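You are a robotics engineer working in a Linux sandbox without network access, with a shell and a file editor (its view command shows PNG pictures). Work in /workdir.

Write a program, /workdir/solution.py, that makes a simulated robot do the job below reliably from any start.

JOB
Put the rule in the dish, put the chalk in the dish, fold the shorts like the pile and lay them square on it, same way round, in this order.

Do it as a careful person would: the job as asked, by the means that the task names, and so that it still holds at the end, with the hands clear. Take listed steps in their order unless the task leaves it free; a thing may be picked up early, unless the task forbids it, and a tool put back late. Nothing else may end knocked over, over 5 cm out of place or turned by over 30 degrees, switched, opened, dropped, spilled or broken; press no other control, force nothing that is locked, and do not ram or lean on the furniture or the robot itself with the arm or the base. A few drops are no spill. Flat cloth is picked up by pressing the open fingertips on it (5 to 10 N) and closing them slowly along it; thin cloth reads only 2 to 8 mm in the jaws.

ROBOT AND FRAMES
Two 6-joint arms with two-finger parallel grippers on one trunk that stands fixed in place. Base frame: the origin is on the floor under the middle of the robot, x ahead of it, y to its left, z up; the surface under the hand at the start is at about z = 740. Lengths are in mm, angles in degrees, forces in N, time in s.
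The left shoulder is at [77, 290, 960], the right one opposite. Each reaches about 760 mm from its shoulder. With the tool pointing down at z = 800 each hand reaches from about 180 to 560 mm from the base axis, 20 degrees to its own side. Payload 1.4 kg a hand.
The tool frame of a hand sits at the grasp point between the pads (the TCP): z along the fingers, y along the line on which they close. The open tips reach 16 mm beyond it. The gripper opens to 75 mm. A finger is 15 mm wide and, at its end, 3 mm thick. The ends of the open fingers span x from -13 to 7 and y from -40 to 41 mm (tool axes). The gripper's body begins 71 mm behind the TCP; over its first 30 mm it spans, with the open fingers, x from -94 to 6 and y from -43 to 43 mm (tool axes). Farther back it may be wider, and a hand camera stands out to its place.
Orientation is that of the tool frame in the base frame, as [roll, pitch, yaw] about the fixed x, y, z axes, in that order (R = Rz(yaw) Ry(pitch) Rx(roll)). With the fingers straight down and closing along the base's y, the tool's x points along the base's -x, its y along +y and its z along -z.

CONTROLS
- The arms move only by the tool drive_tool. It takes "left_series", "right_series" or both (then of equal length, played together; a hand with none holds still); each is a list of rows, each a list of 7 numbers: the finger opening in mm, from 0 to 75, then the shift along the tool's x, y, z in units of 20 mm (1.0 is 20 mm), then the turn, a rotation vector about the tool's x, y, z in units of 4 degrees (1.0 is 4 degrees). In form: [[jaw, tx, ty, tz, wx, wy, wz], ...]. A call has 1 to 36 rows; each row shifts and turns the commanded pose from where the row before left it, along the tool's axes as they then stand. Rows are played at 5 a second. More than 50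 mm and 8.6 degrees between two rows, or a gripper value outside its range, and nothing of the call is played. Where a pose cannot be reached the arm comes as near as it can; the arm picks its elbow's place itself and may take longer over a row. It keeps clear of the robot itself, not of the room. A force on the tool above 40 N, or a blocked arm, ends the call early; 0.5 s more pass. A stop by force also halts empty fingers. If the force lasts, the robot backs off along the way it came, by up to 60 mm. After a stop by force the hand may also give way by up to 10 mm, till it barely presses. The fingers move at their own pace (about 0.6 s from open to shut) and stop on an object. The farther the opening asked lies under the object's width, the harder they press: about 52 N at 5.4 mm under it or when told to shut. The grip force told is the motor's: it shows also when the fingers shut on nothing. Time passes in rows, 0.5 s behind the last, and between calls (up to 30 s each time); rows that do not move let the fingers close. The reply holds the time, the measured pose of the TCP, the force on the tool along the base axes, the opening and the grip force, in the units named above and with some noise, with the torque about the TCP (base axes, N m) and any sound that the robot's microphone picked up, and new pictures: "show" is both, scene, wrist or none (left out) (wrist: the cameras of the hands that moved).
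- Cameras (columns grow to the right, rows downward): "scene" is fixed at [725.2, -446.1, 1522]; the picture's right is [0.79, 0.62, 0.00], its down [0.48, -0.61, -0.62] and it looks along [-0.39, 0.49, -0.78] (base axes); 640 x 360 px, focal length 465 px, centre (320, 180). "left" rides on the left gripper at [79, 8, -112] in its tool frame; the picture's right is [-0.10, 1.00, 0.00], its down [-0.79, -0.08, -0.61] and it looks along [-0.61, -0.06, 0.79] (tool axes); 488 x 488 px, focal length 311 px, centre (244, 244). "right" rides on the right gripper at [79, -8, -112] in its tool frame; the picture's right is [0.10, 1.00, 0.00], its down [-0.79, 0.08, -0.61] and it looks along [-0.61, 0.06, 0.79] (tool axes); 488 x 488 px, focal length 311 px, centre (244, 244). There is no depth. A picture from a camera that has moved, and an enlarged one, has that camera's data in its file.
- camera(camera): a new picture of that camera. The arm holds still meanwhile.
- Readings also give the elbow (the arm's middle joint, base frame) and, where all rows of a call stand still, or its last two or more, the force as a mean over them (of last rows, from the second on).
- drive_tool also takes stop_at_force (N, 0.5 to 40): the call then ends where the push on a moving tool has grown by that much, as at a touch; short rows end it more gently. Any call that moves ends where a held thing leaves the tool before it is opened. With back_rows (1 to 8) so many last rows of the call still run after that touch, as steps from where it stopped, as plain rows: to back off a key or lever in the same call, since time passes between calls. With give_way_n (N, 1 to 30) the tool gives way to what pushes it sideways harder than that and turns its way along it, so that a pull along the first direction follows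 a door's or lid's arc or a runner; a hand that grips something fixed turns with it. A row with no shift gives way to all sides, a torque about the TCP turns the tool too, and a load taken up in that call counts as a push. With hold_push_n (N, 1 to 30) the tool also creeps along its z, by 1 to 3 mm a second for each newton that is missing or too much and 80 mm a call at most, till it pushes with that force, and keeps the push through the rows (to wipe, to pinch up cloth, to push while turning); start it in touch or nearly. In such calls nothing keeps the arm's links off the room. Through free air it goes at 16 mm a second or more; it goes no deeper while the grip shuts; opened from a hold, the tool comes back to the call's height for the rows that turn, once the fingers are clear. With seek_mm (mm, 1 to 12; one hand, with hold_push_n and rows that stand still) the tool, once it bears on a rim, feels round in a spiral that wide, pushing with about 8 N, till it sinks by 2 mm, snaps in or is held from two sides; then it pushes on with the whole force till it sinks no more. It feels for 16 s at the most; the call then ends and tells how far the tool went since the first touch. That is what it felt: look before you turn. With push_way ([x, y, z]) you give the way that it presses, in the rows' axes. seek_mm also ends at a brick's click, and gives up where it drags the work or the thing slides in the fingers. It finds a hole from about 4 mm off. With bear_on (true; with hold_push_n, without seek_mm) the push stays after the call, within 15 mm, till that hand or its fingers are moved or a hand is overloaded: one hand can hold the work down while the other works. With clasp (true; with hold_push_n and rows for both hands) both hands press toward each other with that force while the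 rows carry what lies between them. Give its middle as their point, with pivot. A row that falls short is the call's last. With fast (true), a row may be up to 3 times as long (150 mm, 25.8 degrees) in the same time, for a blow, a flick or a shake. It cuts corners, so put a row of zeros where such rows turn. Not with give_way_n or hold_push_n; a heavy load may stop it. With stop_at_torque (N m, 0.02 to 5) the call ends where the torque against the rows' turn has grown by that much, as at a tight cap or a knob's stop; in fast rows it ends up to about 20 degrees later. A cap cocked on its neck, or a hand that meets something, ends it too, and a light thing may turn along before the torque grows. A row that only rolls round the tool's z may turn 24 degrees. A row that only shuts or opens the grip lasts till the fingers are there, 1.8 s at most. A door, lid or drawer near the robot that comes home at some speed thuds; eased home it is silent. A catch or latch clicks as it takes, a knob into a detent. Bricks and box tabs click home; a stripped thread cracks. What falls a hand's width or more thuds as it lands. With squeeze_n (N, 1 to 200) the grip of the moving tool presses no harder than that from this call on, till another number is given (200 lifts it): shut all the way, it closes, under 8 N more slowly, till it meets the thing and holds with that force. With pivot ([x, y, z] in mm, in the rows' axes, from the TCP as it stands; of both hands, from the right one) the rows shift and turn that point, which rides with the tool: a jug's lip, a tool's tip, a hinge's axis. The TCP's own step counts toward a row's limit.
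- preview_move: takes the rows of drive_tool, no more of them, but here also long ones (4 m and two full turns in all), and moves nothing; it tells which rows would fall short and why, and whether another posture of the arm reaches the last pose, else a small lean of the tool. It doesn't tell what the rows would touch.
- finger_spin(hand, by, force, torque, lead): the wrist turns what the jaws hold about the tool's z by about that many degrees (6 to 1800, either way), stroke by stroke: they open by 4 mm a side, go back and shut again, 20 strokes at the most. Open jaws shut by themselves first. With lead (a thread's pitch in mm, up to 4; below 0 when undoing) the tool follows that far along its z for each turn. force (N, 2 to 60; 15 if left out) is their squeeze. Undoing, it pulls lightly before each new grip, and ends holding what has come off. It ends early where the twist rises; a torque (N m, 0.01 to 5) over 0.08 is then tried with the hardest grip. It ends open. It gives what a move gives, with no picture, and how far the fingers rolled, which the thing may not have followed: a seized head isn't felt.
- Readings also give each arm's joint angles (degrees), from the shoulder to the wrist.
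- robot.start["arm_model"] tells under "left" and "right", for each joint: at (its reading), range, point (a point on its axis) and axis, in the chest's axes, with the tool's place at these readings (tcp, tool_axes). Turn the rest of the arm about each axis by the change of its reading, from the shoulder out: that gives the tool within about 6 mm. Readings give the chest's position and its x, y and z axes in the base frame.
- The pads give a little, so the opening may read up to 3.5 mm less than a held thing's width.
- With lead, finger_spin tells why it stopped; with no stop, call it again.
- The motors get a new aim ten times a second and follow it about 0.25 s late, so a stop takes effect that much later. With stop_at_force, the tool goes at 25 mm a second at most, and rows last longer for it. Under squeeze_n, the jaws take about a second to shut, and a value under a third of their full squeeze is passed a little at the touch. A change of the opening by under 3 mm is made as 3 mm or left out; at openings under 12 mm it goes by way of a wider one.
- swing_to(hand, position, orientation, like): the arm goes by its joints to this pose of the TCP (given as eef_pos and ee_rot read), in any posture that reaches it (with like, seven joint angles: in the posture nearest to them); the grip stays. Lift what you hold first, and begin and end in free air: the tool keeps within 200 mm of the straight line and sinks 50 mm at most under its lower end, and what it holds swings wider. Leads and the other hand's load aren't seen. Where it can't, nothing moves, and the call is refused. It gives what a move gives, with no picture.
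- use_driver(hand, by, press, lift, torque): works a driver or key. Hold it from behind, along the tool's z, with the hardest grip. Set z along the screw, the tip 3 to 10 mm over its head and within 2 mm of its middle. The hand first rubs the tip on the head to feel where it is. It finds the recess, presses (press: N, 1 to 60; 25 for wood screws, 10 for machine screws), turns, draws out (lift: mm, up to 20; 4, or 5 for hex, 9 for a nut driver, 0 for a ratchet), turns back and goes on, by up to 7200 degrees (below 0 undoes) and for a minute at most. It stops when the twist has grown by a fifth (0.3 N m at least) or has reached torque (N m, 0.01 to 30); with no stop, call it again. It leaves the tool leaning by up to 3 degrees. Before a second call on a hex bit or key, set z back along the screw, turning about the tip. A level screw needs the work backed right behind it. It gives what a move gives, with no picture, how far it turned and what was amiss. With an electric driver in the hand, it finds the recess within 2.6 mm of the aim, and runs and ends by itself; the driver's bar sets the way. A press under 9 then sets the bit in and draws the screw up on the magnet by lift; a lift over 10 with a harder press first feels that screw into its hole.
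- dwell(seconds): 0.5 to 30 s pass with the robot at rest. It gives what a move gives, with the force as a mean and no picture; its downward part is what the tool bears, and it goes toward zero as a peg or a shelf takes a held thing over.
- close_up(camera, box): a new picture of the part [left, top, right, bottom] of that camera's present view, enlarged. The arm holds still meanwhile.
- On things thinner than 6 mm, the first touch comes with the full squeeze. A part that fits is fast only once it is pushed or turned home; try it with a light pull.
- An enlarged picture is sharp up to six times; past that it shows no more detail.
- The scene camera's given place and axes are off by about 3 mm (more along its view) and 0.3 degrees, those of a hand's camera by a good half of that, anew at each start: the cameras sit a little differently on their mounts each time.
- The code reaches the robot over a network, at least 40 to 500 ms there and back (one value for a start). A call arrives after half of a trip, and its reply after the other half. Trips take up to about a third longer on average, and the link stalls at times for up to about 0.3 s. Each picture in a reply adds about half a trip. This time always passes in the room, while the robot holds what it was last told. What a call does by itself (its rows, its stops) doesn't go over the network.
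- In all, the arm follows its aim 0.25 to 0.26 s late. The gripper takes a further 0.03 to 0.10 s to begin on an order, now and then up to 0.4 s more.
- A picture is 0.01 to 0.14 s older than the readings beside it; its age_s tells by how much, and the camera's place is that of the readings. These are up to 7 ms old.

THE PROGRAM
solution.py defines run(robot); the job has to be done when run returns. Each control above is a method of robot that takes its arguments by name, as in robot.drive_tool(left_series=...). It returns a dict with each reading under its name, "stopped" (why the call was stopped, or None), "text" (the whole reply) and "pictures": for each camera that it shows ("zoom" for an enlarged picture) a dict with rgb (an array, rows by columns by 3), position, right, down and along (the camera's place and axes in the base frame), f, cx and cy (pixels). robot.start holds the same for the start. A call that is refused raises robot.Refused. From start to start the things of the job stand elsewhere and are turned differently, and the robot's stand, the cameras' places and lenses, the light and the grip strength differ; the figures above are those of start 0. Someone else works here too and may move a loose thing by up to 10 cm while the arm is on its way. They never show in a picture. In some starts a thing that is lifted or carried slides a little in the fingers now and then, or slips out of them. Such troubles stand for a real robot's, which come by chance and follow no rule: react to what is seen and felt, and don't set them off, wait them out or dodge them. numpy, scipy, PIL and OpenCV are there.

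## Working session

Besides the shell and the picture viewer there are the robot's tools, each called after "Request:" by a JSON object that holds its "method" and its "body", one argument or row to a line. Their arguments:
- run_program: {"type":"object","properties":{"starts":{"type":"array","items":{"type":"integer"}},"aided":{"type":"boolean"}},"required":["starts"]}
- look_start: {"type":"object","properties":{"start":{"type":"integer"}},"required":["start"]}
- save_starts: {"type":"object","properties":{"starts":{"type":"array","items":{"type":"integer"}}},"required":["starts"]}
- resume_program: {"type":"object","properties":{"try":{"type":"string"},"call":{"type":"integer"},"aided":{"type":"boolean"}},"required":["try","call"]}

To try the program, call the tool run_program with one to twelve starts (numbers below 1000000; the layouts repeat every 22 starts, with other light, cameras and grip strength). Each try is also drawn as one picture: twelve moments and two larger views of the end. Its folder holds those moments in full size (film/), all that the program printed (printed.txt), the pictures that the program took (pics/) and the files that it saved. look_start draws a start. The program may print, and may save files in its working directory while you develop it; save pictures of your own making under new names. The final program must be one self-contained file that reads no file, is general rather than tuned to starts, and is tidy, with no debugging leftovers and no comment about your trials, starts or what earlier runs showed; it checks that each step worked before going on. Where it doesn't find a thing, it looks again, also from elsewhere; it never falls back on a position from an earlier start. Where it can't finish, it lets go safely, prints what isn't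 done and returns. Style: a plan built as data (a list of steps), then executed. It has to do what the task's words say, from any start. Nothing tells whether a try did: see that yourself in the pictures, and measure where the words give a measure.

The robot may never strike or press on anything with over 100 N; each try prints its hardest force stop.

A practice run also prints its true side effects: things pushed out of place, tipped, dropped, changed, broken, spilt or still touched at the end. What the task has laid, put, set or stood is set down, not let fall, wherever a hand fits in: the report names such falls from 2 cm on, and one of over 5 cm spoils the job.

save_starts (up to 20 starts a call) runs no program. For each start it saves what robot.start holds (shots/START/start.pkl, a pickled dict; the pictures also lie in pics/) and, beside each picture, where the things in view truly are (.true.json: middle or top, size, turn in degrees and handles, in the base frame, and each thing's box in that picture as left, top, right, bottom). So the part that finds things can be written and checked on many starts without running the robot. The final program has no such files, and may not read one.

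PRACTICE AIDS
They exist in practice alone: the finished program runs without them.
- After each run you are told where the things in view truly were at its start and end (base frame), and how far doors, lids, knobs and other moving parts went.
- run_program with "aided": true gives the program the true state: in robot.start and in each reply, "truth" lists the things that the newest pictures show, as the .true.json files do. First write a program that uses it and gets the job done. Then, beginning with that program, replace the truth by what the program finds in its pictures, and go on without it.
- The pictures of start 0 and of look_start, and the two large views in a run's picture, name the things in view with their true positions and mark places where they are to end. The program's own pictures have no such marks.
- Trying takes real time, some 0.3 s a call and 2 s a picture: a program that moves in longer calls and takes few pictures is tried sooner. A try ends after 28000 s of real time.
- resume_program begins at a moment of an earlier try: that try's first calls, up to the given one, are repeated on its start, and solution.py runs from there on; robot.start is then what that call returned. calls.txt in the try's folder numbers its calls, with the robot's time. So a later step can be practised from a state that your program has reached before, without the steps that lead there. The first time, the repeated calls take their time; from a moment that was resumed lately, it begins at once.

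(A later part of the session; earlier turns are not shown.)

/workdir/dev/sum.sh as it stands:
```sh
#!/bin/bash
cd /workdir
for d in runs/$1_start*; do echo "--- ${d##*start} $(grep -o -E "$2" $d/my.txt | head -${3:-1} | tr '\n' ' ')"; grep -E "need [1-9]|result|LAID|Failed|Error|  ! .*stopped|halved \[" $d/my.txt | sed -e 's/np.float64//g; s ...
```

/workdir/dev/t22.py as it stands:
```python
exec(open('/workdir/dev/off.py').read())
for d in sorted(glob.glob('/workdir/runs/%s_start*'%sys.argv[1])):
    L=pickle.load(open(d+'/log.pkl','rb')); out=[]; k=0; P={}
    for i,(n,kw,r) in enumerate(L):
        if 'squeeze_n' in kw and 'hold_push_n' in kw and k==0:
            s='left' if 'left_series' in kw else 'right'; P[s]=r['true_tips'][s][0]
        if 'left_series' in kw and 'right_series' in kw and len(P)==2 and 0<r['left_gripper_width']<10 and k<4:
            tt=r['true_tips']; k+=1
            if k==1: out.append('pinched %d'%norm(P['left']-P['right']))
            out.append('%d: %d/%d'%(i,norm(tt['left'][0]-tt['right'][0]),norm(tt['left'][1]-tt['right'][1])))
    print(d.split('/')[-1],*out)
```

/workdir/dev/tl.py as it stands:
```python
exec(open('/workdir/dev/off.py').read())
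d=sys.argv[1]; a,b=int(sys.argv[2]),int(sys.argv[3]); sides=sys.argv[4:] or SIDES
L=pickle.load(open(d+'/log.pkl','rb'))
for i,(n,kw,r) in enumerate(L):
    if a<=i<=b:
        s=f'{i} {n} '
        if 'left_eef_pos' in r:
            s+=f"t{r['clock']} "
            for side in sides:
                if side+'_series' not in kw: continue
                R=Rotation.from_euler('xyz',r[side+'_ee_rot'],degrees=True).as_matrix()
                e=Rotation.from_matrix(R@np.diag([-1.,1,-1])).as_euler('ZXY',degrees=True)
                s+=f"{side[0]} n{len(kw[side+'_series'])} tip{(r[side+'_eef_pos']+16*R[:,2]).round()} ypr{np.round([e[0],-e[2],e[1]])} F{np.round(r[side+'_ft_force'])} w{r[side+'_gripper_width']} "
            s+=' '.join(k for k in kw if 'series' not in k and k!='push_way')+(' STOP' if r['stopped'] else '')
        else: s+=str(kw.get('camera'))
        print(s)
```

Request:
{"method": "run_program", "body": {
  "starts": [8,18,21,13,6,46,12,19,5,0,9,15],
  "aided": true
}}

```text
start 8: the program ran to its end; ended at 451 s after 273 calls; force stops 0; side effects: none; picture: runs/040_start8/film.png
truly, at the start (base frame, mm): rule middle [501.0, 187.0, 751.0], turned -96.0 degrees; crew dish top [354.0, 227.0, 744.0], turned -69.0 degrees; chalk middle [657.0, 239.0, 751.0], turned 46.0 degrees; work shorts middle [518.0, -210.0, 743.0], its own corners (two of the hem, then the upper outer ends) [[309.0, 127.0, 746.0], [253.0, -505.0, 746.0], [741.0, -429.0, 747.0], [775.0, -37.0, 751.0]], the middle of its top edge [759.0, -231.0, 742.0], 100% lying open; dish middle [354.0, 227.0, 754.0], turned -69.0 degrees
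truly, at the end (base frame, mm): rule middle [355.0, 206.0, 755.0], turned 15.0 degrees; crew dish top [354.0, 227.0, 744.0], turned -69.0 degrees; chalk middle [348.0, 250.0, 755.0], turned 21.0 degrees; work shorts middle [436.0, -725.0, 782.0], its own corners (two of the hem, then the upper outer ends) [[500.0, -871.0, 773.0], [523.0, -893.0, 772.0], [599.0, -779.0, 776.0], [581.0, -775.0, 798.0]], the middle of its top edge [586.0, -586.0, 786.0], 31% lying open; dish middle [354.0, 227.0, 754.0], turned -69.0 degrees; folded shorts middle [456.0, -749.0, 764.0], turned -89.0 degrees; folded shorts middle [437.0, -752.0, 748.0], turned -91.0 degrees

start 18: the program ran to its end; ended at 501 s after 282 calls; force stops 0; side effects: none; picture: runs/040_start18/film.png
truly, at the start (base frame, mm): rule middle [530.0, 338.0, 751.0], turned 17.0 degrees; crew dish top [345.0, 335.0, 744.0], turned -91.0 degrees; chalk middle [656.0, 228.0, 751.0], turned -162.0 degrees; work shorts middle [518.0, -110.0, 743.0], its own corners (two of the hem, then the upper outer ends) [[309.0, 227.0, 746.0], [253.0, -405.0, 746.0], [741.0, -328.0, 747.0], [775.0, 63.0, 751.0]], the middle of its top edge [759.0, -131.0, 742.0], 100% lying open; dish middle [345.0, 335.0, 754.0], turned -91.0 degrees
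truly, at the end (base frame, mm): rule middle [345.0, 312.0, 755.0], turned 0.0 degrees; crew dish top [345.0, 335.0, 744.0], turned -91.0 degrees; chalk middle [345.0, 361.0, 755.0], turned -180.0 degrees; work shorts middle [489.0, -572.0, 774.0], its own corners (two of the hem, then the upper outer ends) [[507.0, -618.0, 775.0], [463.0, -607.0, 789.0], [589.0, -665.0, 743.0], [623.0, -660.0, 753.0]], the middle of its top edge [645.0, -477.0, 748.0], 26% lying open; dish middle [345.0, 335.0, 754.0], turned -91.0 degrees; folded shorts middle [313.0, -631.0, 764.0], turned -148.0 degrees; folded shorts middle [351.0, -601.0, 748.0], turned -142.0 degrees

start 21: the program ran to its end; ended at 430 s after 236 calls; force stops 0; side effects: none; picture: runs/040_start21/film.png
truly, at the start (base frame, mm): rule middle [522.0, 95.0, 751.0], turned 63.0 degrees; crew dish top [313.0, 167.0, 744.0], turned -86.0 degrees; chalk middle [537.0, 212.0, 751.0], turned -61.0 degrees; work shorts middle [468.0, -260.0, 743.0], its own corners (two of the hem, then the upper outer ends) [[259.0, 77.0, 746.0], [203.0, -555.0, 746.0], [691.0, -479.0, 747.0], [725.0, -87.0, 751.0]], the middle of its top edge [709.0, -281.0, 742.0], 100% lying open; dish middle [313.0, 167.0, 754.0], turned -86.0 degrees
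truly, at the end (base frame, mm): rule middle [312.0, 145.0, 755.0], turned 4.0 degrees; crew dish top [313.0, 167.0, 744.0], turned -86.0 degrees; chalk middle [312.0, 193.0, 755.0], turned 3.0 degrees; work shorts middle [440.0, -768.0, 782.0], its own corners (two of the hem, then the upper outer ends) [[498.0, -914.0, 773.0], [512.0, -941.0, 774.0], [608.0, -799.0, 773.0], [596.0, -811.0, 792.0]], the middle of its top edge [581.0, -618.0, 791.0], 31% lying open; folded shorts middle [460.0, -787.0, 764.0], turned -85.0 degrees; dish middle [313.0, 167.0, 754.0], turned -86.0 degrees; folded shorts middle [442.0, -787.0, 748.0], turned -88.0 degrees

start 13: the program ran to its end; ended at 519 s after 307 calls; force stops 0; side effects: none; picture: runs/040_start13/film.png
truly, at the start (base frame, mm): rule middle [511.0, 176.0, 751.0], turned -79.0 degrees; crew dish top [379.0, 224.0, 744.0], turned -97.0 degrees; chalk middle [648.0, 224.0, 751.0], turned 158.0 degrees; work shorts middle [518.0, -210.0, 743.0], its own corners (two of the hem, then the upper outer ends) [[309.0, 127.0, 746.0], [253.0, -505.0, 746.0], [741.0, -429.0, 747.0], [775.0, -37.0, 751.0]], the middle of its top edge [759.0, -231.0, 742.0], 100% lying open; dish middle [379.0, 224.0, 754.0], turned -97.0 degrees
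truly, at the end (base frame, mm): rule middle [373.0, 200.0, 755.0], turned -7.0 degrees; crew dish top [379.0, 224.0, 744.0], turned -97.0 degrees; chalk middle [385.0, 246.0, 755.0], turned 173.0 degrees; work shorts middle [448.0, -703.0, 782.0], its own corners (two of the hem, then the upper outer ends) [[514.0, -769.0, 773.0], [518.0, -880.0, 773.0], [602.0, -774.0, 776.0], [599.0, -748.0, 799.0]], the middle of its top edge [601.0, -575.0, 776.0], 32% lying open; dish middle [379.0, 224.0, 754.0], turned -97.0 degrees; folded shorts middle [472.0, -729.0, 764.0], turned -91.0 degrees; folded shorts middle [452.0, -730.0, 748.0], turned -93.0 degrees

start 6: the program ran to its end; ended at 415 s after 250 calls; force stops 0; side effects: none; picture: runs/040_start6/film.png
truly, at the start (base frame, mm): rule middle [520.0, 220.0, 751.0], turned -138.0 degrees; crew dish top [286.0, 237.0, 744.0], turned -90.0 degrees; chalk middle [699.0, 60.0, 751.0], turned -175.0 degrees; work shorts middle [468.0, -210.0, 743.0], its own corners (two of the hem, then the upper outer ends) [[259.0, 127.0, 746.0], [203.0, -505.0, 746.0], [691.0, -428.0, 747.0], [725.0, -37.0, 751.0]], the middle of its top edge [709.0, -231.0, 742.0], 100% lying open; dish middle [286.0, 237.0, 754.0], turned -90.0 degrees
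truly, at the end (base frame, mm): rule middle [287.0, 216.0, 755.0], turned -178.0 degrees; crew dish top [286.0, 237.0, 744.0], turned -90.0 degrees; chalk middle [290.0, 260.0, 755.0], turned -180.0 degrees; work shorts middle [423.0, -698.0, 782.0], its own corners (two of the hem, then the upper outer ends) [[467.0, -781.0, 773.0], [473.0, -874.0, 774.0], [584.0, -764.0, 775.0], [565.0, -766.0, 799.0]], the middle of its top edge [591.0, -578.0, 792.0], 31% lying open; dish middle [286.0, 237.0, 754.0], turned -90.0 degrees; folded shorts middle [446.0, -730.0, 764.0], turned -95.0 degrees; folded shorts middle [427.0, -723.0, 748.0], turned -98.0 degrees

start 46: the program ran to its end; ended at 455 s after 247 calls; force stops 0; side effects: none; picture: runs/040_start46/film.png
truly, at the start (base frame, mm): rule middle [495.0, 193.0, 751.0], turned -60.0 degrees; crew dish top [293.0, 205.0, 744.0], turned -95.0 degrees; chalk middle [626.0, 181.0, 751.0], turned 99.0 degrees; work shorts middle [468.0, -260.0, 743.0], its own corners (two of the hem, then the upper outer ends) [[259.0, 77.0, 746.0], [203.0, -555.0, 746.0], [691.0, -479.0, 747.0], [725.0, -87.0, 751.0]], the middle of its top edge [709.0, -281.0, 742.0], 100% lying open; dish middle [293.0, 205.0, 754.0], turned -95.0 degrees
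truly, at the end (base frame, mm): rule middle [293.0, 184.0, 755.0], turned -10.0 degrees; crew dish top [293.0, 205.0, 744.0], turned -95.0 degrees; chalk middle [297.0, 231.0, 755.0], turned -6.0 degrees; work shorts middle [450.0, -734.0, 782.0], its own corners (two of the hem, then the upper outer ends) [[512.0, -827.0, 773.0], [550.0, -880.0, 774.0], [622.0, -758.0, 774.0], [611.0, -768.0, 801.0]], the middle of its top edge [588.0, -579.0, 793.0], 31% lying open; dish middle [293.0, 205.0, 754.0], turned -95.0 degrees; folded shorts middle [474.0, -754.0, 764.0], turned -83.0 degrees; folded shorts middle [456.0, -753.0, 748.0], turned -86.0 degrees

start 12: the program ran to its end; ended at 553 s after 366 calls; force stops 0; side effects: none; picture: runs/040_start12/film.png
truly, at the start (base frame, mm): rule middle [494.0, 162.0, 751.0], turned -37.0 degrees; crew dish top [257.0, 96.0, 744.0], turned -90.0 degrees; chalk middle [501.0, 13.0, 751.0], turned 19.0 degrees; work shorts middle [418.0, -310.0, 743.0], its own corners (two of the hem, then the upper outer ends) [[209.0, 27.0, 746.0], [153.0, -605.0, 746.0], [641.0, -529.0, 747.0], [675.0, -137.0, 751.0]], the middle of its top edge [659.0, -331.0, 742.0], 100% lying open; dish middle [257.0, 96.0, 754.0], turned -90.0 degrees
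truly, at the end (base frame, mm): rule middle [270.0, 74.0, 755.0], turned 1.0 degrees; crew dish top [257.0, 96.0, 744.0], turned -90.0 degrees; chalk middle [273.0, 121.0, 755.0], turned 3.0 degrees; work shorts middle [402.0, -782.0, 781.0], its own corners (two of the hem, then the upper outer ends) [[416.0, -948.0, 773.0], [440.0, -956.0, 774.0], [546.0, -865.0, 774.0], [534.0, -886.0, 791.0]], the middle of its top edge [584.0, -696.0, 791.0], 32% lying open; folded shorts middle [425.0, -818.0, 764.0], turned -108.0 degrees; folded shorts middle [417.0, -802.0, 748.0], turned -110.0 degrees; dish middle [257.0, 96.0, 754.0], turned -90.0 degrees

start 19: the program ran to its end; ended at 422 s after 259 calls; force stops 0; side effects: none; picture: runs/040_start19/film.png
truly, at the start (base frame, mm): rule middle [486.0, 112.0, 751.0], turned -120.0 degrees; chalk middle [622.0, 16.0, 751.0], turned 125.0 degrees; work shorts middle [418.0, -310.0, 743.0], its own corners (two of the hem, then the upper outer ends) [[209.0, 27.0, 746.0], [153.0, -605.0, 746.0], [641.0, -528.0, 747.0], [675.0, -137.0, 751.0]], the middle of its top edge [659.0, -331.0, 742.0], 100% lying open; dish middle [245.0, 120.0, 754.0], turned -95.0 degrees
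truly, at the end (base frame, mm): rule middle [256.0, 101.0, 755.0], turned 175.0 degrees; crew dish top [245.0, 120.0, 744.0], turned -95.0 degrees; chalk middle [265.0, 146.0, 755.0], turned 174.0 degrees; work shorts middle [376.0, -782.0, 781.0], its own corners (two of the hem, then the upper outer ends) [[447.0, -943.0, 774.0], [468.0, -932.0, 777.0], [540.0, -809.0, 773.0], [530.0, -838.0, 786.0]], the middle of its top edge [516.0, -643.0, 796.0], 32% lying open; folded shorts middle [392.0, -803.0, 764.0], turned -88.0 degrees; folded shorts middle [373.0, -806.0, 748.0], turned -91.0 degrees; dish middle [245.0, 120.0, 754.0], turned -95.0 degrees

start 5: the program ran to its end; ended at 511 s after 265 calls; force stops 0; side effects: none; picture: runs/040_start5/film.png
truly, at the start (base frame, mm): rule middle [437.0, 162.0, 751.0], turned -77.0 degrees; crew dish top [287.0, 146.0, 744.0], turned -92.0 degrees; chalk middle [559.0, 124.0, 751.0], turned 128.0 degrees; work shorts middle [468.0, -310.0, 743.0], its own corners (two of the hem, then the upper outer ends) [[259.0, 27.0, 746.0], [203.0, -605.0, 746.0], [691.0, -529.0, 747.0], [725.0, -137.0, 751.0]], the middle of its top edge [709.0, -331.0, 742.0], 100% lying open; dish middle [287.0, 146.0, 754.0], turned -92.0 degrees
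truly, at the end (base frame, mm): rule middle [285.0, 124.0, 755.0], turned -3.0 degrees; crew dish top [287.0, 146.0, 744.0], turned -92.0 degrees; chalk middle [288.0, 174.0, 755.0], turned 177.0 degrees; work shorts middle [474.0, -803.0, 781.0], its own corners (two of the hem, then the upper outer ends) [[544.0, -947.0, 773.0], [551.0, -968.0, 767.0], [640.0, -847.0, 775.0], [625.0, -846.0, 805.0]], the middle of its top edge [623.0, -662.0, 788.0], 31% lying open; folded shorts middle [495.0, -812.0, 764.0], turned -82.0 degrees; folded shorts middle [477.0, -812.0, 748.0], turned -84.0 degrees; dish middle [287.0, 146.0, 754.0], turned -92.0 degrees

start 0: the program ran to its end; ended at 410 s after 251 calls; force stops 0; side effects: none; picture: runs/040_start0/film.png
truly, at the start (base frame, mm): rule middle [520.0, 260.0, 751.0], turned 97.0 degrees; crew dish top [311.0, 161.0, 744.0], turned -105.0 degrees; chalk middle [643.0, 185.0, 751.0], turned -4.0 degrees; work shorts middle [468.0, -260.0, 743.0], its own corners (two of the hem, then the upper outer ends) [[259.0, 77.0, 746.0], [203.0, -555.0, 746.0], [691.0, -479.0, 747.0], [725.0, -87.0, 751.0]], the middle of its top edge [709.0, -281.0, 742.0], 100% lying open; dish middle [311.0, 161.0, 754.0], turned -105.0 degrees
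truly, at the end (base frame, mm): rule middle [304.0, 139.0, 755.0], turned 165.0 degrees; crew dish top [311.0, 161.0, 744.0], turned -105.0 degrees; chalk middle [321.0, 185.0, 755.0], turned -15.0 degrees; work shorts middle [373.0, -769.0, 782.0], its own corners (two of the hem, then the upper outer ends) [[439.0, -913.0, 773.0], [442.0, -947.0, 770.0], [536.0, -822.0, 775.0], [525.0, -818.0, 796.0]], the middle of its top edge [525.0, -628.0, 785.0], 32% lying open; folded shorts middle [391.0, -780.0, 764.0], turned -86.0 degrees; dish middle [311.0, 161.0, 754.0], turned -105.0 degrees; folded shorts middle [372.0, -780.0, 748.0], turned -88.0 degrees

start 9: the program ran to its end; ended at 341 s after 212 calls; force stops 1, the hardest at 40 N; side effects: crew shorts is still touched; picture: runs/040_start9/film.png
truly, at the start (base frame, mm): rule middle [462.0, 168.0, 751.0], turned -143.0 degrees; crew dish top [298.0, 225.0, 744.0], turned -97.0 degrees; chalk middle [536.0, 282.0, 751.0], turned 98.0 degrees; work shorts middle [468.0, -210.0, 743.0], its own corners (two of the hem, then the upper outer ends) [[259.0, 127.0, 746.0], [203.0, -505.0, 746.0], [691.0, -429.0, 747.0], [725.0, -37.0, 751.0]], the middle of its top edge [709.0, -231.0, 742.0], 100% lying open; dish middle [298.0, 225.0, 754.0], turned -97.0 degrees
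truly, at the end (base frame, mm): rule middle [293.0, 203.0, 755.0], turned 175.0 degrees; crew dish top [298.0, 225.0, 744.0], turned -97.0 degrees; chalk middle [301.0, 248.0, 755.0], turned 173.0 degrees; work shorts middle [564.0, -460.0, 757.0], its own corners (two of the hem, then the upper outer ends) [[708.0, -580.0, 741.0], [728.0, -540.0, 742.0], [719.0, -395.0, 744.0], [720.0, -402.0, 763.0]], the middle of its top edge [592.0, -258.0, 757.0], 30% lying open; folded shorts middle [497.0, -740.0, 764.0], turned -84.0 degrees; folded shorts middle [479.0, -740.0, 748.0], turned -86.0 degrees

start 15: the program ran to its end; ended at 422 s after 237 calls; force stops 0; side effects: none; picture: runs/040_start15/film.png
truly, at the start (base frame, mm): rule middle [545.0, 255.0, 751.0], turned 124.0 degrees; crew dish top [301.0, 183.0, 744.0], turned -90.0 degrees; chalk middle [520.0, 63.0, 751.0], turned -24.0 degrees; work shorts middle [468.0, -260.0, 743.0], its own corners (two of the hem, then the upper outer ends) [[259.0, 77.0, 746.0], [203.0, -555.0, 746.0], [691.0, -479.0, 747.0], [725.0, -87.0, 751.0]], the middle of its top edge [709.0, -281.0, 742.0], 100% lying open; dish middle [301.0, 183.0, 754.0], turned -90.0 degrees
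truly, at the end (base frame, mm): rule middle [298.0, 162.0, 755.0], turned 179.0 degrees; crew dish top [301.0, 183.0, 744.0], turned -90.0 degrees; chalk middle [301.0, 207.0, 755.0], turned -1.0 degrees; work shorts middle [411.0, -781.0, 782.0], its own corners (two of the hem, then the upper outer ends) [[480.0, -939.0, 773.0], [487.0, -941.0, 784.0], [579.0, -817.0, 773.0], [560.0, -849.0, 786.0]], the middle of its top edge [565.0, -655.0, 793.0], 32% lying open; dish middle [301.0, 183.0, 754.0], turned -90.0 degrees; folded shorts middle [430.0, -796.0, 764.0], turned -89.0 degrees; folded shorts middle [410.0, -799.0, 748.0], turned -91.0 degrees
```

```bash
cd /workdir && dev/sum.sh 040 "'ry': [0-9]+"; python3 dev/t22.py 040
```

```text
--- 0 'ry': 4 
S1 result hem [ 8.7 15.2] waist [-9.3 14.8] z [763. 742. 745. 767.] top 767.0
halved [-187.9 -314.1] [300.8   1.4] [(-2.7),(-1.3),(0.7)]
S2 result F(715.0 -48.0 -0.9) corners [[-260,-290],[-92,-316],[0,0],[-269,0]] own [[-102,-305],[-92,-316],[0,-197],[-7,-187]] top 784.0
LAID corners [[-280,-286],[-100,-329],[5,-16],[-263,-7]] own [[-100,-295],[-100,-329],[3,-211],[-8,-206],[5,-16]] z [773,770,775,796,785] top 802.0 | seen [ -2.2 -21.7] -2.6 pile est [-0.5 -0.5] 0.0 275
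--- 12 'ry': 16 
S1 result hem [13.  -2.8] waist [-0.9 -5. ] z [760. 742. 743. 768.] top 773.0
halved [-191.9 -322. ] [300.   -1.4] [(-12.1),(-5.3),(-2.5)]
S2 result F(714.0 -53.0 -0.3) corners [[-276,-271],[-81,-287],[0,7],[-268,-2]] own [[-117,-288],[-81,-287],[0,-177],[-2,-195]] top 791.0
LAID corners [[-82,-285],[-26,15],[-291,-13],[-278,-286]] own [[-107,-285],[-82,-285],[-9,-166],[-14,-189],[-25,7]] z [773,774,774,791,791] top 802.0 | seen [-31.   13.9] 4.4 pile est [-5.7  3. ] 0.7 269
--- 13 'ry': 16 
   need 20 47.4 
S1 result hem [26.8 52.6] waist [-9.7 28.8] z [767. 742. 745. 775.] top 777.0
halved [-187.9 -315.7] [299.7   4.7] [(-0.9),(2.7),(3.6)]
S2 result F(729.0 -86.0 -4.3) corners [[-92,-315],[0,7],[-264,0],[-269,-279]] own [[-157,-291],[-92,-315],[0,-200],[-1,-171]] top 790.0
LAID corners [[-282,-286],[-90,-309],[-13,4],[-284,-15]] own [[-96,-198],[-90,-309],[-8,-201],[-12,-175],[-13,-2]] z [773,773,776,799,776] top 812.0 | seen [-15.4  -2. ] -0.5 pile est [-3.4 -1.5] 0.3 276
--- 15 'ry': 16 
S1 result hem [18.9 -7.2] waist [-22.2 -23.8] z [761. 742. 744. 759.] top 765.0
halved [-186.1 -317.7] [301.4 -12.2] [(-12.9),(-12.4),(-14.1)]
S2 result F(725.0 -60.0 1.0) corners [[-290,-256],[-104,-286],[1,9],[-279,10]] own [[-116,-296],[-104,-286],[0,-168],[-17,-194]] top 786.0
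LAID corners [[-281,-290],[-85,-304],[-2,-6],[-281,-21]] own [[-92,-302],[-85,-304],[10,-182],[-10,-214],[-2,-20]] z [773,784,773,786,793] top 802.0 | seen [-10.6 -12.1] 0.3 pile est [1.  0.6] 0.0 276
--- 18 'ry': 4 
   need 188 59.2 
   need 68 54.7 
S1 result hem [ -7.5 -36.1] waist [27.8 13.4] z [755. 662. 745. 754.] top 780.0
halved [-198.6 -333.5] [288.    3.1] [(-19.6),(-19.5),(-17.7)]
S2 result F(647.0 -80.0 -14.1) corners [[31,-180],[2,-1],[-247,-40],[-212,-315]] own [[-51,-282],[-119,-272],[0,-197],[31,-180]] top 785.0
LAID corners [[50,89],[-90,205],[-245,14],[-54,-158]] own [[-47,13],[-80,-19],[36,58],[50,89],[-94,205]] z [775,789,743,753,748] top 815.0 | seen [-26.7 -37.8] -2.2 pile est [-109.   218.6] 51.0 275
--- 19 'ry': 4 
S1 result hem [ 20. -11.] waist [ -7. -14.] z [763. 742. 743. 765.] top 767.0
halved [-186.4 -316.9] [303.4  -8.9] [(-11.0),(-8.9),(-10.9)]
S2 result F(711.0 -45.0 2.0) corners [[-277,-266],[-111,-300],[0,8],[-263,10]] own [[-120,-302],[-84,-276],[0,-172],[-9,-195]] top 783.0
LAID corners [[-273,-290],[-68,-290],[-8,7],[-278,-14]] own [[-89,-300],[-68,-290],[9,-170],[-2,-198],[-9,-3]] z [774,777,773,786,796] top 797.0 | seen [-16.    5.2] 4.4 pile est [ 7.5 -1.4] -0.7 275
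--- 21 'ry': 4 
S1 result hem [24.  -1.3] waist [-8.  -1.2] z [766. 742. 744. 764.] top 768.0
halved [-186.8 -316.5] [304.9  -9.4] [(-12.9),(-12.7),(-10.5)]
S2 result F(708.0 -65.0 -0.9) corners [[-103,-306],[1,0],[-264,-2],[-280,-276]] own [[-134,-308],[-103,-306],[0,-187],[-8,-190]] top 784.0
LAID corners [[-282,-281],[-101,-316],[-3,2],[-273,-14]] own [[-112,-288],[-101,-316],[7,-183],[-6,-194],[-4,-1]] z [773,774,773,792,791] top 804.0 | seen [-10.  -0.] 0.9 pile est [7.4 2.9] -0.2 278
--- 46 'ry': 16 
  ! call 80 stopped in row 8 (left hand): the held thing left the tool
S1 result hem [10.3 27.7] waist [-3.6  8.8] z [763. 742. 745. 773.] top 778.0
halved [-187.6 -314.5] [300.3  -1.7] [(-14.4),(-6.1),(-3.5)]
S2 result F(724.0 -59.0 -4.6) corners [[-96,-290],[0,0],[-271,-8],[-275,-272]] own [[-141,-261],[-96,-290],[0,-188],[-9,-187]] top 783.0
LAID corners [[-272,-284],[-79,-293],[-4,5],[-278,-18]] own [[-110,-236],[-79,-293],[7,-181],[-5,-189],[-5,1]] z [773,774,774,801,793] top 807.0 | seen [-10.2   0.4] 2.1 pile est [-0.5 -0.5] -0.3 276
--- 5 'ry': 4 
S1 result hem [ 1.4 17. ] waist [-15.8  10.3] z [764. 742. 745. 776.] top 777.0
halved [-188.6 -313.2] [296.8  -7.1] [(-7.9),(-9.5),(-9.6)]
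S2 result F(715.0 -41.0 0.9) corners [[-270,-276],[-94,-311],[0,0],[-270,0]] own [[-101,-298],[-94,-311],[0,-190],[-13,-184]] top 783.0
LAID corners [[-276,-291],[-105,-321],[8,-26],[-262,-9]] own [[-109,-299],[-105,-321],[0,-213],[-15,-210],[9,-28]] z [773,767,775,805,788] top 807.0 | seen [  8.9 -20.9] -8.3 pile est [ 3.7 -6.1] -0.8 273
--- 6 'ry': 16 
S1 result hem [22.7  8. ] waist [-13.5  11.4] z [770. 742. 744. 767.] top 770.0
halved [-187.1 -315.7] [302.4  -3.7] [(-10.4),(-8.5),(-5.6)]
S2 result F(702.0 -73.0 -0.9) corners [[-107,-306],[0,0],[-270,2],[-281,-269]] own [[-129,-281],[-107,-306],[0,-191],[-15,-184]] top 788.0
LAID corners [[-100,-300],[-7,6],[-280,1],[-287,-269]] own [[-114,-207],[-100,-300],[1,-180],[-17,-184],[-8,6]] z [773,774,775,799,792] top 805.0 | seen [-12.8   1. ] -0.3 pile est [8.5 0.7] -0.2 276
--- 8 'ry': 4 
   need 24 44.3 
S1 result hem [12.6 26.7] waist [-9.6 18.2] z [773. 742. 745. 765.] top 773.0
halved [-187.4 -315.2] [301.5   2.7] [(-4.5),(-0.3),(2.0)]
S2 result F(711.0 -56.0 4.1) corners [[-277,-267],[-92,-308],[0,0],[-263,10]] own [[-138,-295],[-92,-308],[0,-196],[-15,-184]] top 778.0
LAID corners [[-270,-279],[-75,-304],[-6,2],[-272,0]] own [[-97,-281],[-75,-304],[3,-191],[-14,-187],[-6,2]] z [773,772,776,798,786] top 805.0 | seen [-11.    0.7] 0.0 pile est [-2.1 -3.4] -0.2 275
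--- 9 'ry': 16 
S1 result hem [10.7  4.8] waist [-2.3  3.9] z [760. 742. 744. 763.] top 770.0
halved [-189.9 -316.9] [293.8  -7.2] [(-14.0),(-11.8),(-8.8)]
S2 result F(720.0 -65.0 -3.4) corners [[-81,-295],[0,1],[-273,-2],[-279,-267]] own [[-117,-311],[-81,-295],[0,-186],[-5,-193]] top 790.0
  ! call 212 stopped in row 1 (right hand): the force on the tool passed its limit at 40 N (the readings are from after the stop)
    raise Failed('the cloth has slipped out of the fingers')
<run_path>.Failed: the cloth has slipped out of the fingers
040_start0 pinched 363 138: 353/360 139: 366/365 143: 371/378 144: 372/378
040_start12
040_start13 pinched 336 192: 335/348 193: 335/349 197: 341/365 198: 342/365
040_start15 pinched 357 120: 350/359 121: 362/363 125: 368/376 126: 369/376
040_start18 pinched 348 168: 340/359 169: 352/364 173: 357/377 174: 358/377
040_start19 pinched 360 140: 351/360 141: 364/365 145: 368/378 146: 368/378
040_start21 pinched 368 121: 353/361 122: 365/366 126: 370/379 127: 371/379
040_start46 pinched 199 188: 210/214 189: 207/214
040_start5 pinched 370 145: 352/359 146: 367/363 150: 372/376 151: 374/376
040_start6 pinched 359 139: 345/354 140: 356/359 144: 360/372 145: 361/372
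040_start8 pinched 336 158: 327/328 159: 335/334 163: 340/346 164: 341/346
040_start9 pinched 358 125: 355/359 126: 364/363 130: 364/376 131: 365/376
```

```bash
cd /workdir && cut -c1-260 runs/040_start18/my.txt | head -60; echo; tail -32 runs/040_start9/my.txt | cut -c1-260; python3 dev/tl.py runs/040_start9 190 213
```

```text
TUNE {'bulge': 0.4, 'left': (-8, -1, 0), 'right': (12, -8, 0), 'rr': -25, 'ry': 4, 'h': 26, 'lift': 95, 'skew': 2, 'crease': 0, 'goal': (-3, -3), 'far': 100, 'at': (-30, 75)}
survey F(466.8 -106.5 -5.0) None
== checkpoint survey call 49 clock 94.6 real 83
put_in_dish F(466.8 -106.5 -5.0) None
== checkpoint put_in_dish call 69 clock 125.6 real 104
put_in_dish F(466.8 -106.5 -5.0) None
== checkpoint put_in_dish call 91 clock 160.7 real 130
   track 102 F(466.8 -106.5 -5.0) -> F(466.1 -106.3 -5.1) sd [0.4 0.3 0.1] z 744.7 truth [[-186, 318], [-185, -317], [294, -196], [293, 196], [294, 2]]
   track 102 F(466.1 -106.3 -5.1) -> F(464.4 -107.3 -5.4) sd [3.1 1.3 0.7] z 744.0 truth [[-186, 318], [-182, -316], [296, -194], [293, 199], [296, 4]]
   track 102 F(466.1 -106.3 -5.1) -> F(467.4 -106.8 -5.0) sd [1.8 1.2 0.4] z 744.0 truth [[-187, 319], [-188, -316], [292, -197], [292, 196], [293, 1]]
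   need 188 59.2 {'left': Grip(along=np.float64(-129.74878815161782), frame=F(464.4 -107.3 -5.4)), 'right': Grip(along=np.float64(1.9175015733323448), frame=F(467.4 -106.8 -5.0))}
   track 120 F(466.1 -106.3 -5.1) -> F(403.7 -95.0 0.4) sd [0.6 0.5 0.2] z 741.5 truth [[-172, 328], [-165, -329], [293, -189], [293, 180], [288, 2]]
   track 120 F(403.7 -95.0 0.4) -> F(392.4 -98.0 -3.7) sd [2.1 0.8 0.4] z 744.0 truth [[-184, 319], [-130, -336], [317, -164], [290, 204], [299, 26]]
   track 120 F(403.7 -95.0 0.4) -> F(397.0 -101.2 -1.1) sd [2.  1.7 0.7] z 743.8 truth [[-174, 330], [-150, -327], [304, -175], [294, 194], [295, 16]]
   need 68 54.7 {'left': Grip(along=np.float64(-129.74878815161782), frame=F(392.4 -98.0 -3.7)), 'right': Grip(along=np.float64(121.91750157333234), frame=F(397.0 -101.2 -1.1))}
   track 139 F(403.7 -95.0 0.4) -> F(355.0 -93.5 4.6) sd [0.7 0.4 0.2] z 743.3 truth [[-113, 322], [-172, -323], [294, -192], [298, 177], [291, -2]]
   track 139 F(355.0 -93.5 4.6) -> F(348.7 -95.2 0.7) sd [4.2 1.1 0.8] z 744.0 truth [[-128, 315], [-143, -332], [313, -170], [292, 198], [297, 19]]
   track 139 F(355.0 -93.5 4.6) -> F(352.3 -98.3 2.1) sd [1.7 1.7 0.5] z 743.9 truth [[-124, 321], [-154, -325], [306, -174], [293, 195], [293, 16]]
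   need -28 inf {'left': Grip(along=np.float64(-129.74878815161782), frame=F(348.7 -95.2 0.7)), 'right': Grip(along=np.float64(217.91750157333234), frame=F(352.3 -98.3 2.1))}
make_room F(355.0 -93.5 4.6) None
== checkpoint make_room call 142 clock 265.8 real 329
   track 144 F(348.7 -95.2 0.7) -> F(347.9 -95.1 0.5) sd [4.5 1.3 0.7] z 744.0 truth [[-128, 314], [-141, -333], [315, -169], [292, 199], [297, 20]]
  ! call 151 None ["left hand out of reach, approached as far as the arm can: row 2 (row 2: the arm would meet the robot's body; short by 0.0 mm and 0.0 degrees)"]
   track 154 F(352.3 -98.3 2.1) -> F(339.0 -78.4 3.5) sd [3.7 4.1 1. ] z 743.8 truth [[-124, 317], [-146, -312], [291, -196], [294, 196], [292, 2]]
   track 161 F(339.0 -78.4 3.5) -> F(333.5 -81.9 3.3) sd [3.9 4.1 0.9] z 743.8 truth [[-118, 320], [-139, -306], [296, -192], [298, 197], [298, 6]]
   track 172 F(445.0 -28.0 -5.0) -> F(371.7 -24.9 -0.9) sd [3.9 3.2 1.3] z 744.0 truth [[-85, -126], [-161, -193], [264, -219], [348, -107], [320, -30]]
  ! call 181 None ['left hand out of reach, approached as far as the arm can: row 4 (row 4: the arm would meet the other arm; short by 13.0 mm and 0.0 degrees)']
  ! call 182 None ['left hand out of reach, approached as far as the arm can: row 1 (row 1: the arm would meet the other arm; short by 18.0 mm and 2.0 degrees)']
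S1 result hem [ -7.5 -36.1] waist [27.8 13.4] z [755. 662. 745. 754.] top 780.0
fold_lengthwise F(371.7 -24.9 -0.9) None
== checkpoint fold_lengthwise call 184 clock 347.1 real 715
   track 192 F(371.7 -24.9 -0.9) -> F(415.8 -4.3 -8.8) sd [2.1 2.1 0.6] z 743.3 truth [[-174, -294], [-172, -257], [257, -212], [282, -195], [275, -16]]
halved [-198.6 -333.5] [288.    3.1] [np.float64(-19.68456632531564), np.float64(-19.532187296012825), np.float64(-17.717155306403576)]
locate_halved F(415.8 -4.3 -8.8) None
== checkpoint locate_halved call 193 clock 365.7 real 730
   track 209 F(649.7 -466.0 -9.8) -> F(644.8 -462.1 -8.3) sd [0.7 0.6 0.2] z 759.4 truth [[-469, 128], [-467, 164], [-38, 206], [-12, 223], [-18, 402]]
measure_pile F(415.8 -4.3 -8.8) (F(648.6 -456.6 -7.0), np.float64(275.47310408543643), np.float64(770.4418385849607))
== checkpoint measure_pile call 210 clock 387.3 real 753
S2 result F(647.0 -80.0 -14.1) corners [[31, -180], [2, -1], [-247, -40], [-212, -315]] own [[-51, -282], [-119, -272], [0, -197], [31, -180]] top 785.0
fold_across F(674.5 -64.6 -8.8) (F(648.6 -456.6 -7.0), np.float64(275.47310408543643), np.float64(770.4418385849607))
== checkpoint fold_across call 229 clock 433.2 real 1038
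   track 232 F(674.5 -64.6 36.3) -> F(653.9 -81.0 35.7) sd [1.1 2.1 0.9] z 749.4 truth [[-253, -138], [-290, -80], [-155, -122], [-123, -135], [-5, 5]]
   tow 232 grip [-235.8 -241. ] to go 598 angle 3.9 end 7.2
   track 236 F(611.4 -87.3 49.5) -> F(611.2 -95.7 50.2) sd [1.  2.  0.9] z 750.2 truth [[-265, -111], [-300, -60], [-161, -117], [-129, -130], [-7, 7]]
   tow 236 grip [-235.8 -241. ] to go 534 angle 14.9 end 7.2
   track 240 F(578.5 -113.7 60.5) -> F(562.0 -121.3 66.2) sd [0.9 1.8 0.8] z 748.6 truth [[-262, -88], [-296, -42], [-157, -115], [-126, -129], [-1, 5]]
   tow 240 grip [-235.8 -241. ] to go 507 angle 32.0 end 4.6
   track 244 F(538.8 -135.1 77.7) -> F(521.4 -138.2 84.3) sd [0.9 1.5 0.6] z 750.0 truth [[-275, -55], [-275, -2], [-165, -115], [-135, -130], [-7, 2]]
   tow 244 grip [-235.8 -241. ] to go 466 angle 47.6 end 4.5
   track 248 F(508.4 -167.5 93.2) -> F(492.6 -176.3 99.1) sd [1.1 1.6 0.6] z 749.6 truth [[-258, -27], [-245, 13], [-161, -112], [-131, -128], [-1, 3]]
   tow 248 grip [-235.8 -241. ] to go 380 angle 58.9 end 5.4
   track 252 F(493.5 -210.7 104.5) -> F(496.9 -209.2 105.5) sd [1.4 1.6 0.7] z 749.2 truth [[-237, -9], [-234, 13], [-163, -112], [-133, -129], [-2, -1]]
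   tow 252 grip [-235.8 -241. ] to go 354 angle 63.2 end 3.9
   track 256 F(503.2 -242.1 108.9) -> F(515.7 -228.2 103.6) sd [1.6 2.9 0.8] z 748.6 truth [[-222, -30], [-242, -5], [-176, -129], [-148, -148], [-16, -18]]
   tow 256 grip [-235.8 -241. ] to go 296 angle 48.0 end 2.9
   track 260 F(562.8 -274.5 93.6) -> F(588.9 -267.4 87.8) sd [1.9 3.7 1.1] z 748.4 truth [[-205, -39], [-235, -6], [-173, -128], [-144, -147], [-12, -16]]
   tow 260 grip [-235.8 -241. ] to go 229 angle 30.0 end 1.1
   track 264 F(619.7 -318.3 75.6) -> F(649.4 -334.0 71.7) sd [2.7 4.  1.5] z 750.8 truth [[-199, -26], [-230, 8], [-166, -114], [-136, -133], [-7, 0]]
   tow 264 grip [-235.8 -241. ] to go 159 angle 8.8 end -0.2
   tow 265 grip [-235.8 -241. ] to go 94 angle 1.5 end 0.1

measure_pile F(459.6 -11.4 -5.5) (F(614.9 -573.0 5.7), np.float64(275.0675175722021), np.float64(770.6697177466942))
== checkpoint measure_pile call 169 clock 277.7 real 509
S2 result F(720.0 -65.0 -3.4) corners [[-81, -295], [0, 1], [-273, -2], [-279, -267]] own [[-117, -311], [-81, -295], [0, -186], [-5, -193]] top 790.0
fold_across F(717.2 -56.5 -5.5) (F(614.9 -573.0 5.7), np.float64(275.0675175722021), np.float64(770.6697177466942))
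== checkpoint fold_across call 188 clock 321.4 real 792
   track 191 F(717.2 -56.5 40.2) -> F(716.4 -68.6 41.1) sd [1.7 2.9 0.8] z 748.9 truth [[-297, -140], [-259, -154], [-126, -133], [-133, -134], [5, 0]]
   tow 191 grip [-255.7 -241.4] to go 655 angle 8.7 end 0.0
   track 195 F(681.1 -75.4 52.0) -> F(678.3 -79.4 52.1) sd [1.2 2.6 0.8] z 749.2 truth [[-289, -152], [-252, -164], [-119, -135], [-126, -137], [5, 3]]
   tow 195 grip [-255.8 -240.7] to go 583 angle 19.5 end 0.0
   track 199 F(652.0 -100.6 62.8) -> F(642.3 -98.6 65.2) sd [0.9 2.4 0.7] z 747.7 truth [[-297, -152], [-261, -165], [-125, -139], [-133, -140], [0, -2]]
   tow 199 grip [-257.3 -239.8] to go 516 angle 32.2 end 0.0
   track 203 F(614.3 -146.3 75.2) -> F(607.7 -153.9 76.5) sd [0.9 2.4 0.7] z 747.5 truth [[-299, -152], [-262, -165], [-123, -139], [-130, -141], [1, -1]]
   tow 203 grip [-257.3 -239.8] to go 439 angle 39.3 end 0.0
   track 207 F(598.9 -210.7 82.3) -> F(589.6 -223.5 84.4) sd [1.  2.2 0.7] z 747.9 truth [[-311, -144], [-267, -162], [-122, -140], [-129, -142], [3, -1]]
   tow 207 grip [-257.3 -239.8] to go 373 angle 41.6 end 0.0
   track 211 F(601.9 -279.4 84.6) -> F(591.2 -261.0 84.7) sd [1.1 2.6 0.8] z 747.0 truth [[-307, -144], [-265, -161], [-121, -139], [-128, -141], [3, -1]]
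   tow 211 grip [-257.3 -239.8] to go 307 angle 36.6 end 0.0
  ! call 212 stopped in row 1 (right hand): the force on the tool passed its limit at 40 N (the readings are from after the stop); the commanded pose is now the measured one []
Traceback (most recent call last):
  File "solution.py", line 1255, in run
    try: body(job)
         ~~~~^^^^^
  File "solution.py", line 1313, in body
    step.action(job, *step.arguments); job.done = k + 1
    ~~~~~~~~~~~^^^^^^^^^^^^^^^^^^^^^^
  File "solution.py", line 1131, in lay_on_pile
    carry(hands, stations, 22.)
    ~~~~~^^^^^^^^^^^^^^^^^^^^^^
  File "solution.py", line 852, in carry
    raise Failed('the cloth has slipped out of the fingers')
<run_path>.Failed: the cloth has slipped out of the fingers

190 camera left
191 camera scene
192 drive_tool t326.0 r n6 tip[ 460. -358.  800.] ypr[-67.  26.  62.] F[-0.  1.  3.] w9.0 
193 drive_tool t327.1 l n2 tip[542. -59. 915.] ypr[-149.  -32.   26.] F[ 4. -6. -1.] w75.0 
194 camera left
195 camera scene
196 drive_tool t328.9 r n4 tip[ 485. -423.  801.] ypr[-53.  31.  58.] F[-1.  1.  2.] w9.0 
197 drive_tool t329.8 l n1 tip[ 530. -102.  927.] ypr[-152.  -32.   29.] F[-4.  6. -1.] w75.0 
198 camera left
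199 camera scene
200 drive_tool t331.9 r n5 tip[ 519. -494.  824.] ypr[-40.  32.  55.] F[-2.  3.  2.] w9.0 
201 drive_tool t333.1 l n2 tip[ 490. -142.  921.] ypr[-160.  -38.   28.] F[-1.  2.  2.] w75.0 
202 camera left
203 camera scene
204 drive_tool t334.9 r n4 tip[ 547. -555.  847.] ypr[-33.  31.  52.] F[-4.  6.  1.] w9.0 
205 drive_tool t336.1 l n2 tip[ 467. -173.  922.] ypr[-162.  -39.   34.] F[ 1. -2.  2.] w75.0 
206 camera left
207 camera scene
208 drive_tool t338.4 r n5 tip[ 563. -625.  850.] ypr[-30.  32.  51.] F[-2.  3.  1.] w9.0 
209 drive_tool t339.6 l n2 tip[ 448. -216.  937.] ypr[-170.  -46.   35.] F[-2.  5.  0.] w75.0 
210 camera left
211 camera scene
212 drive_tool t341.4 r n4 tip[ 547. -607.  821.] ypr[-39.  20.  53.] F[ 5. -6. -2.] w9.0  STOP
```

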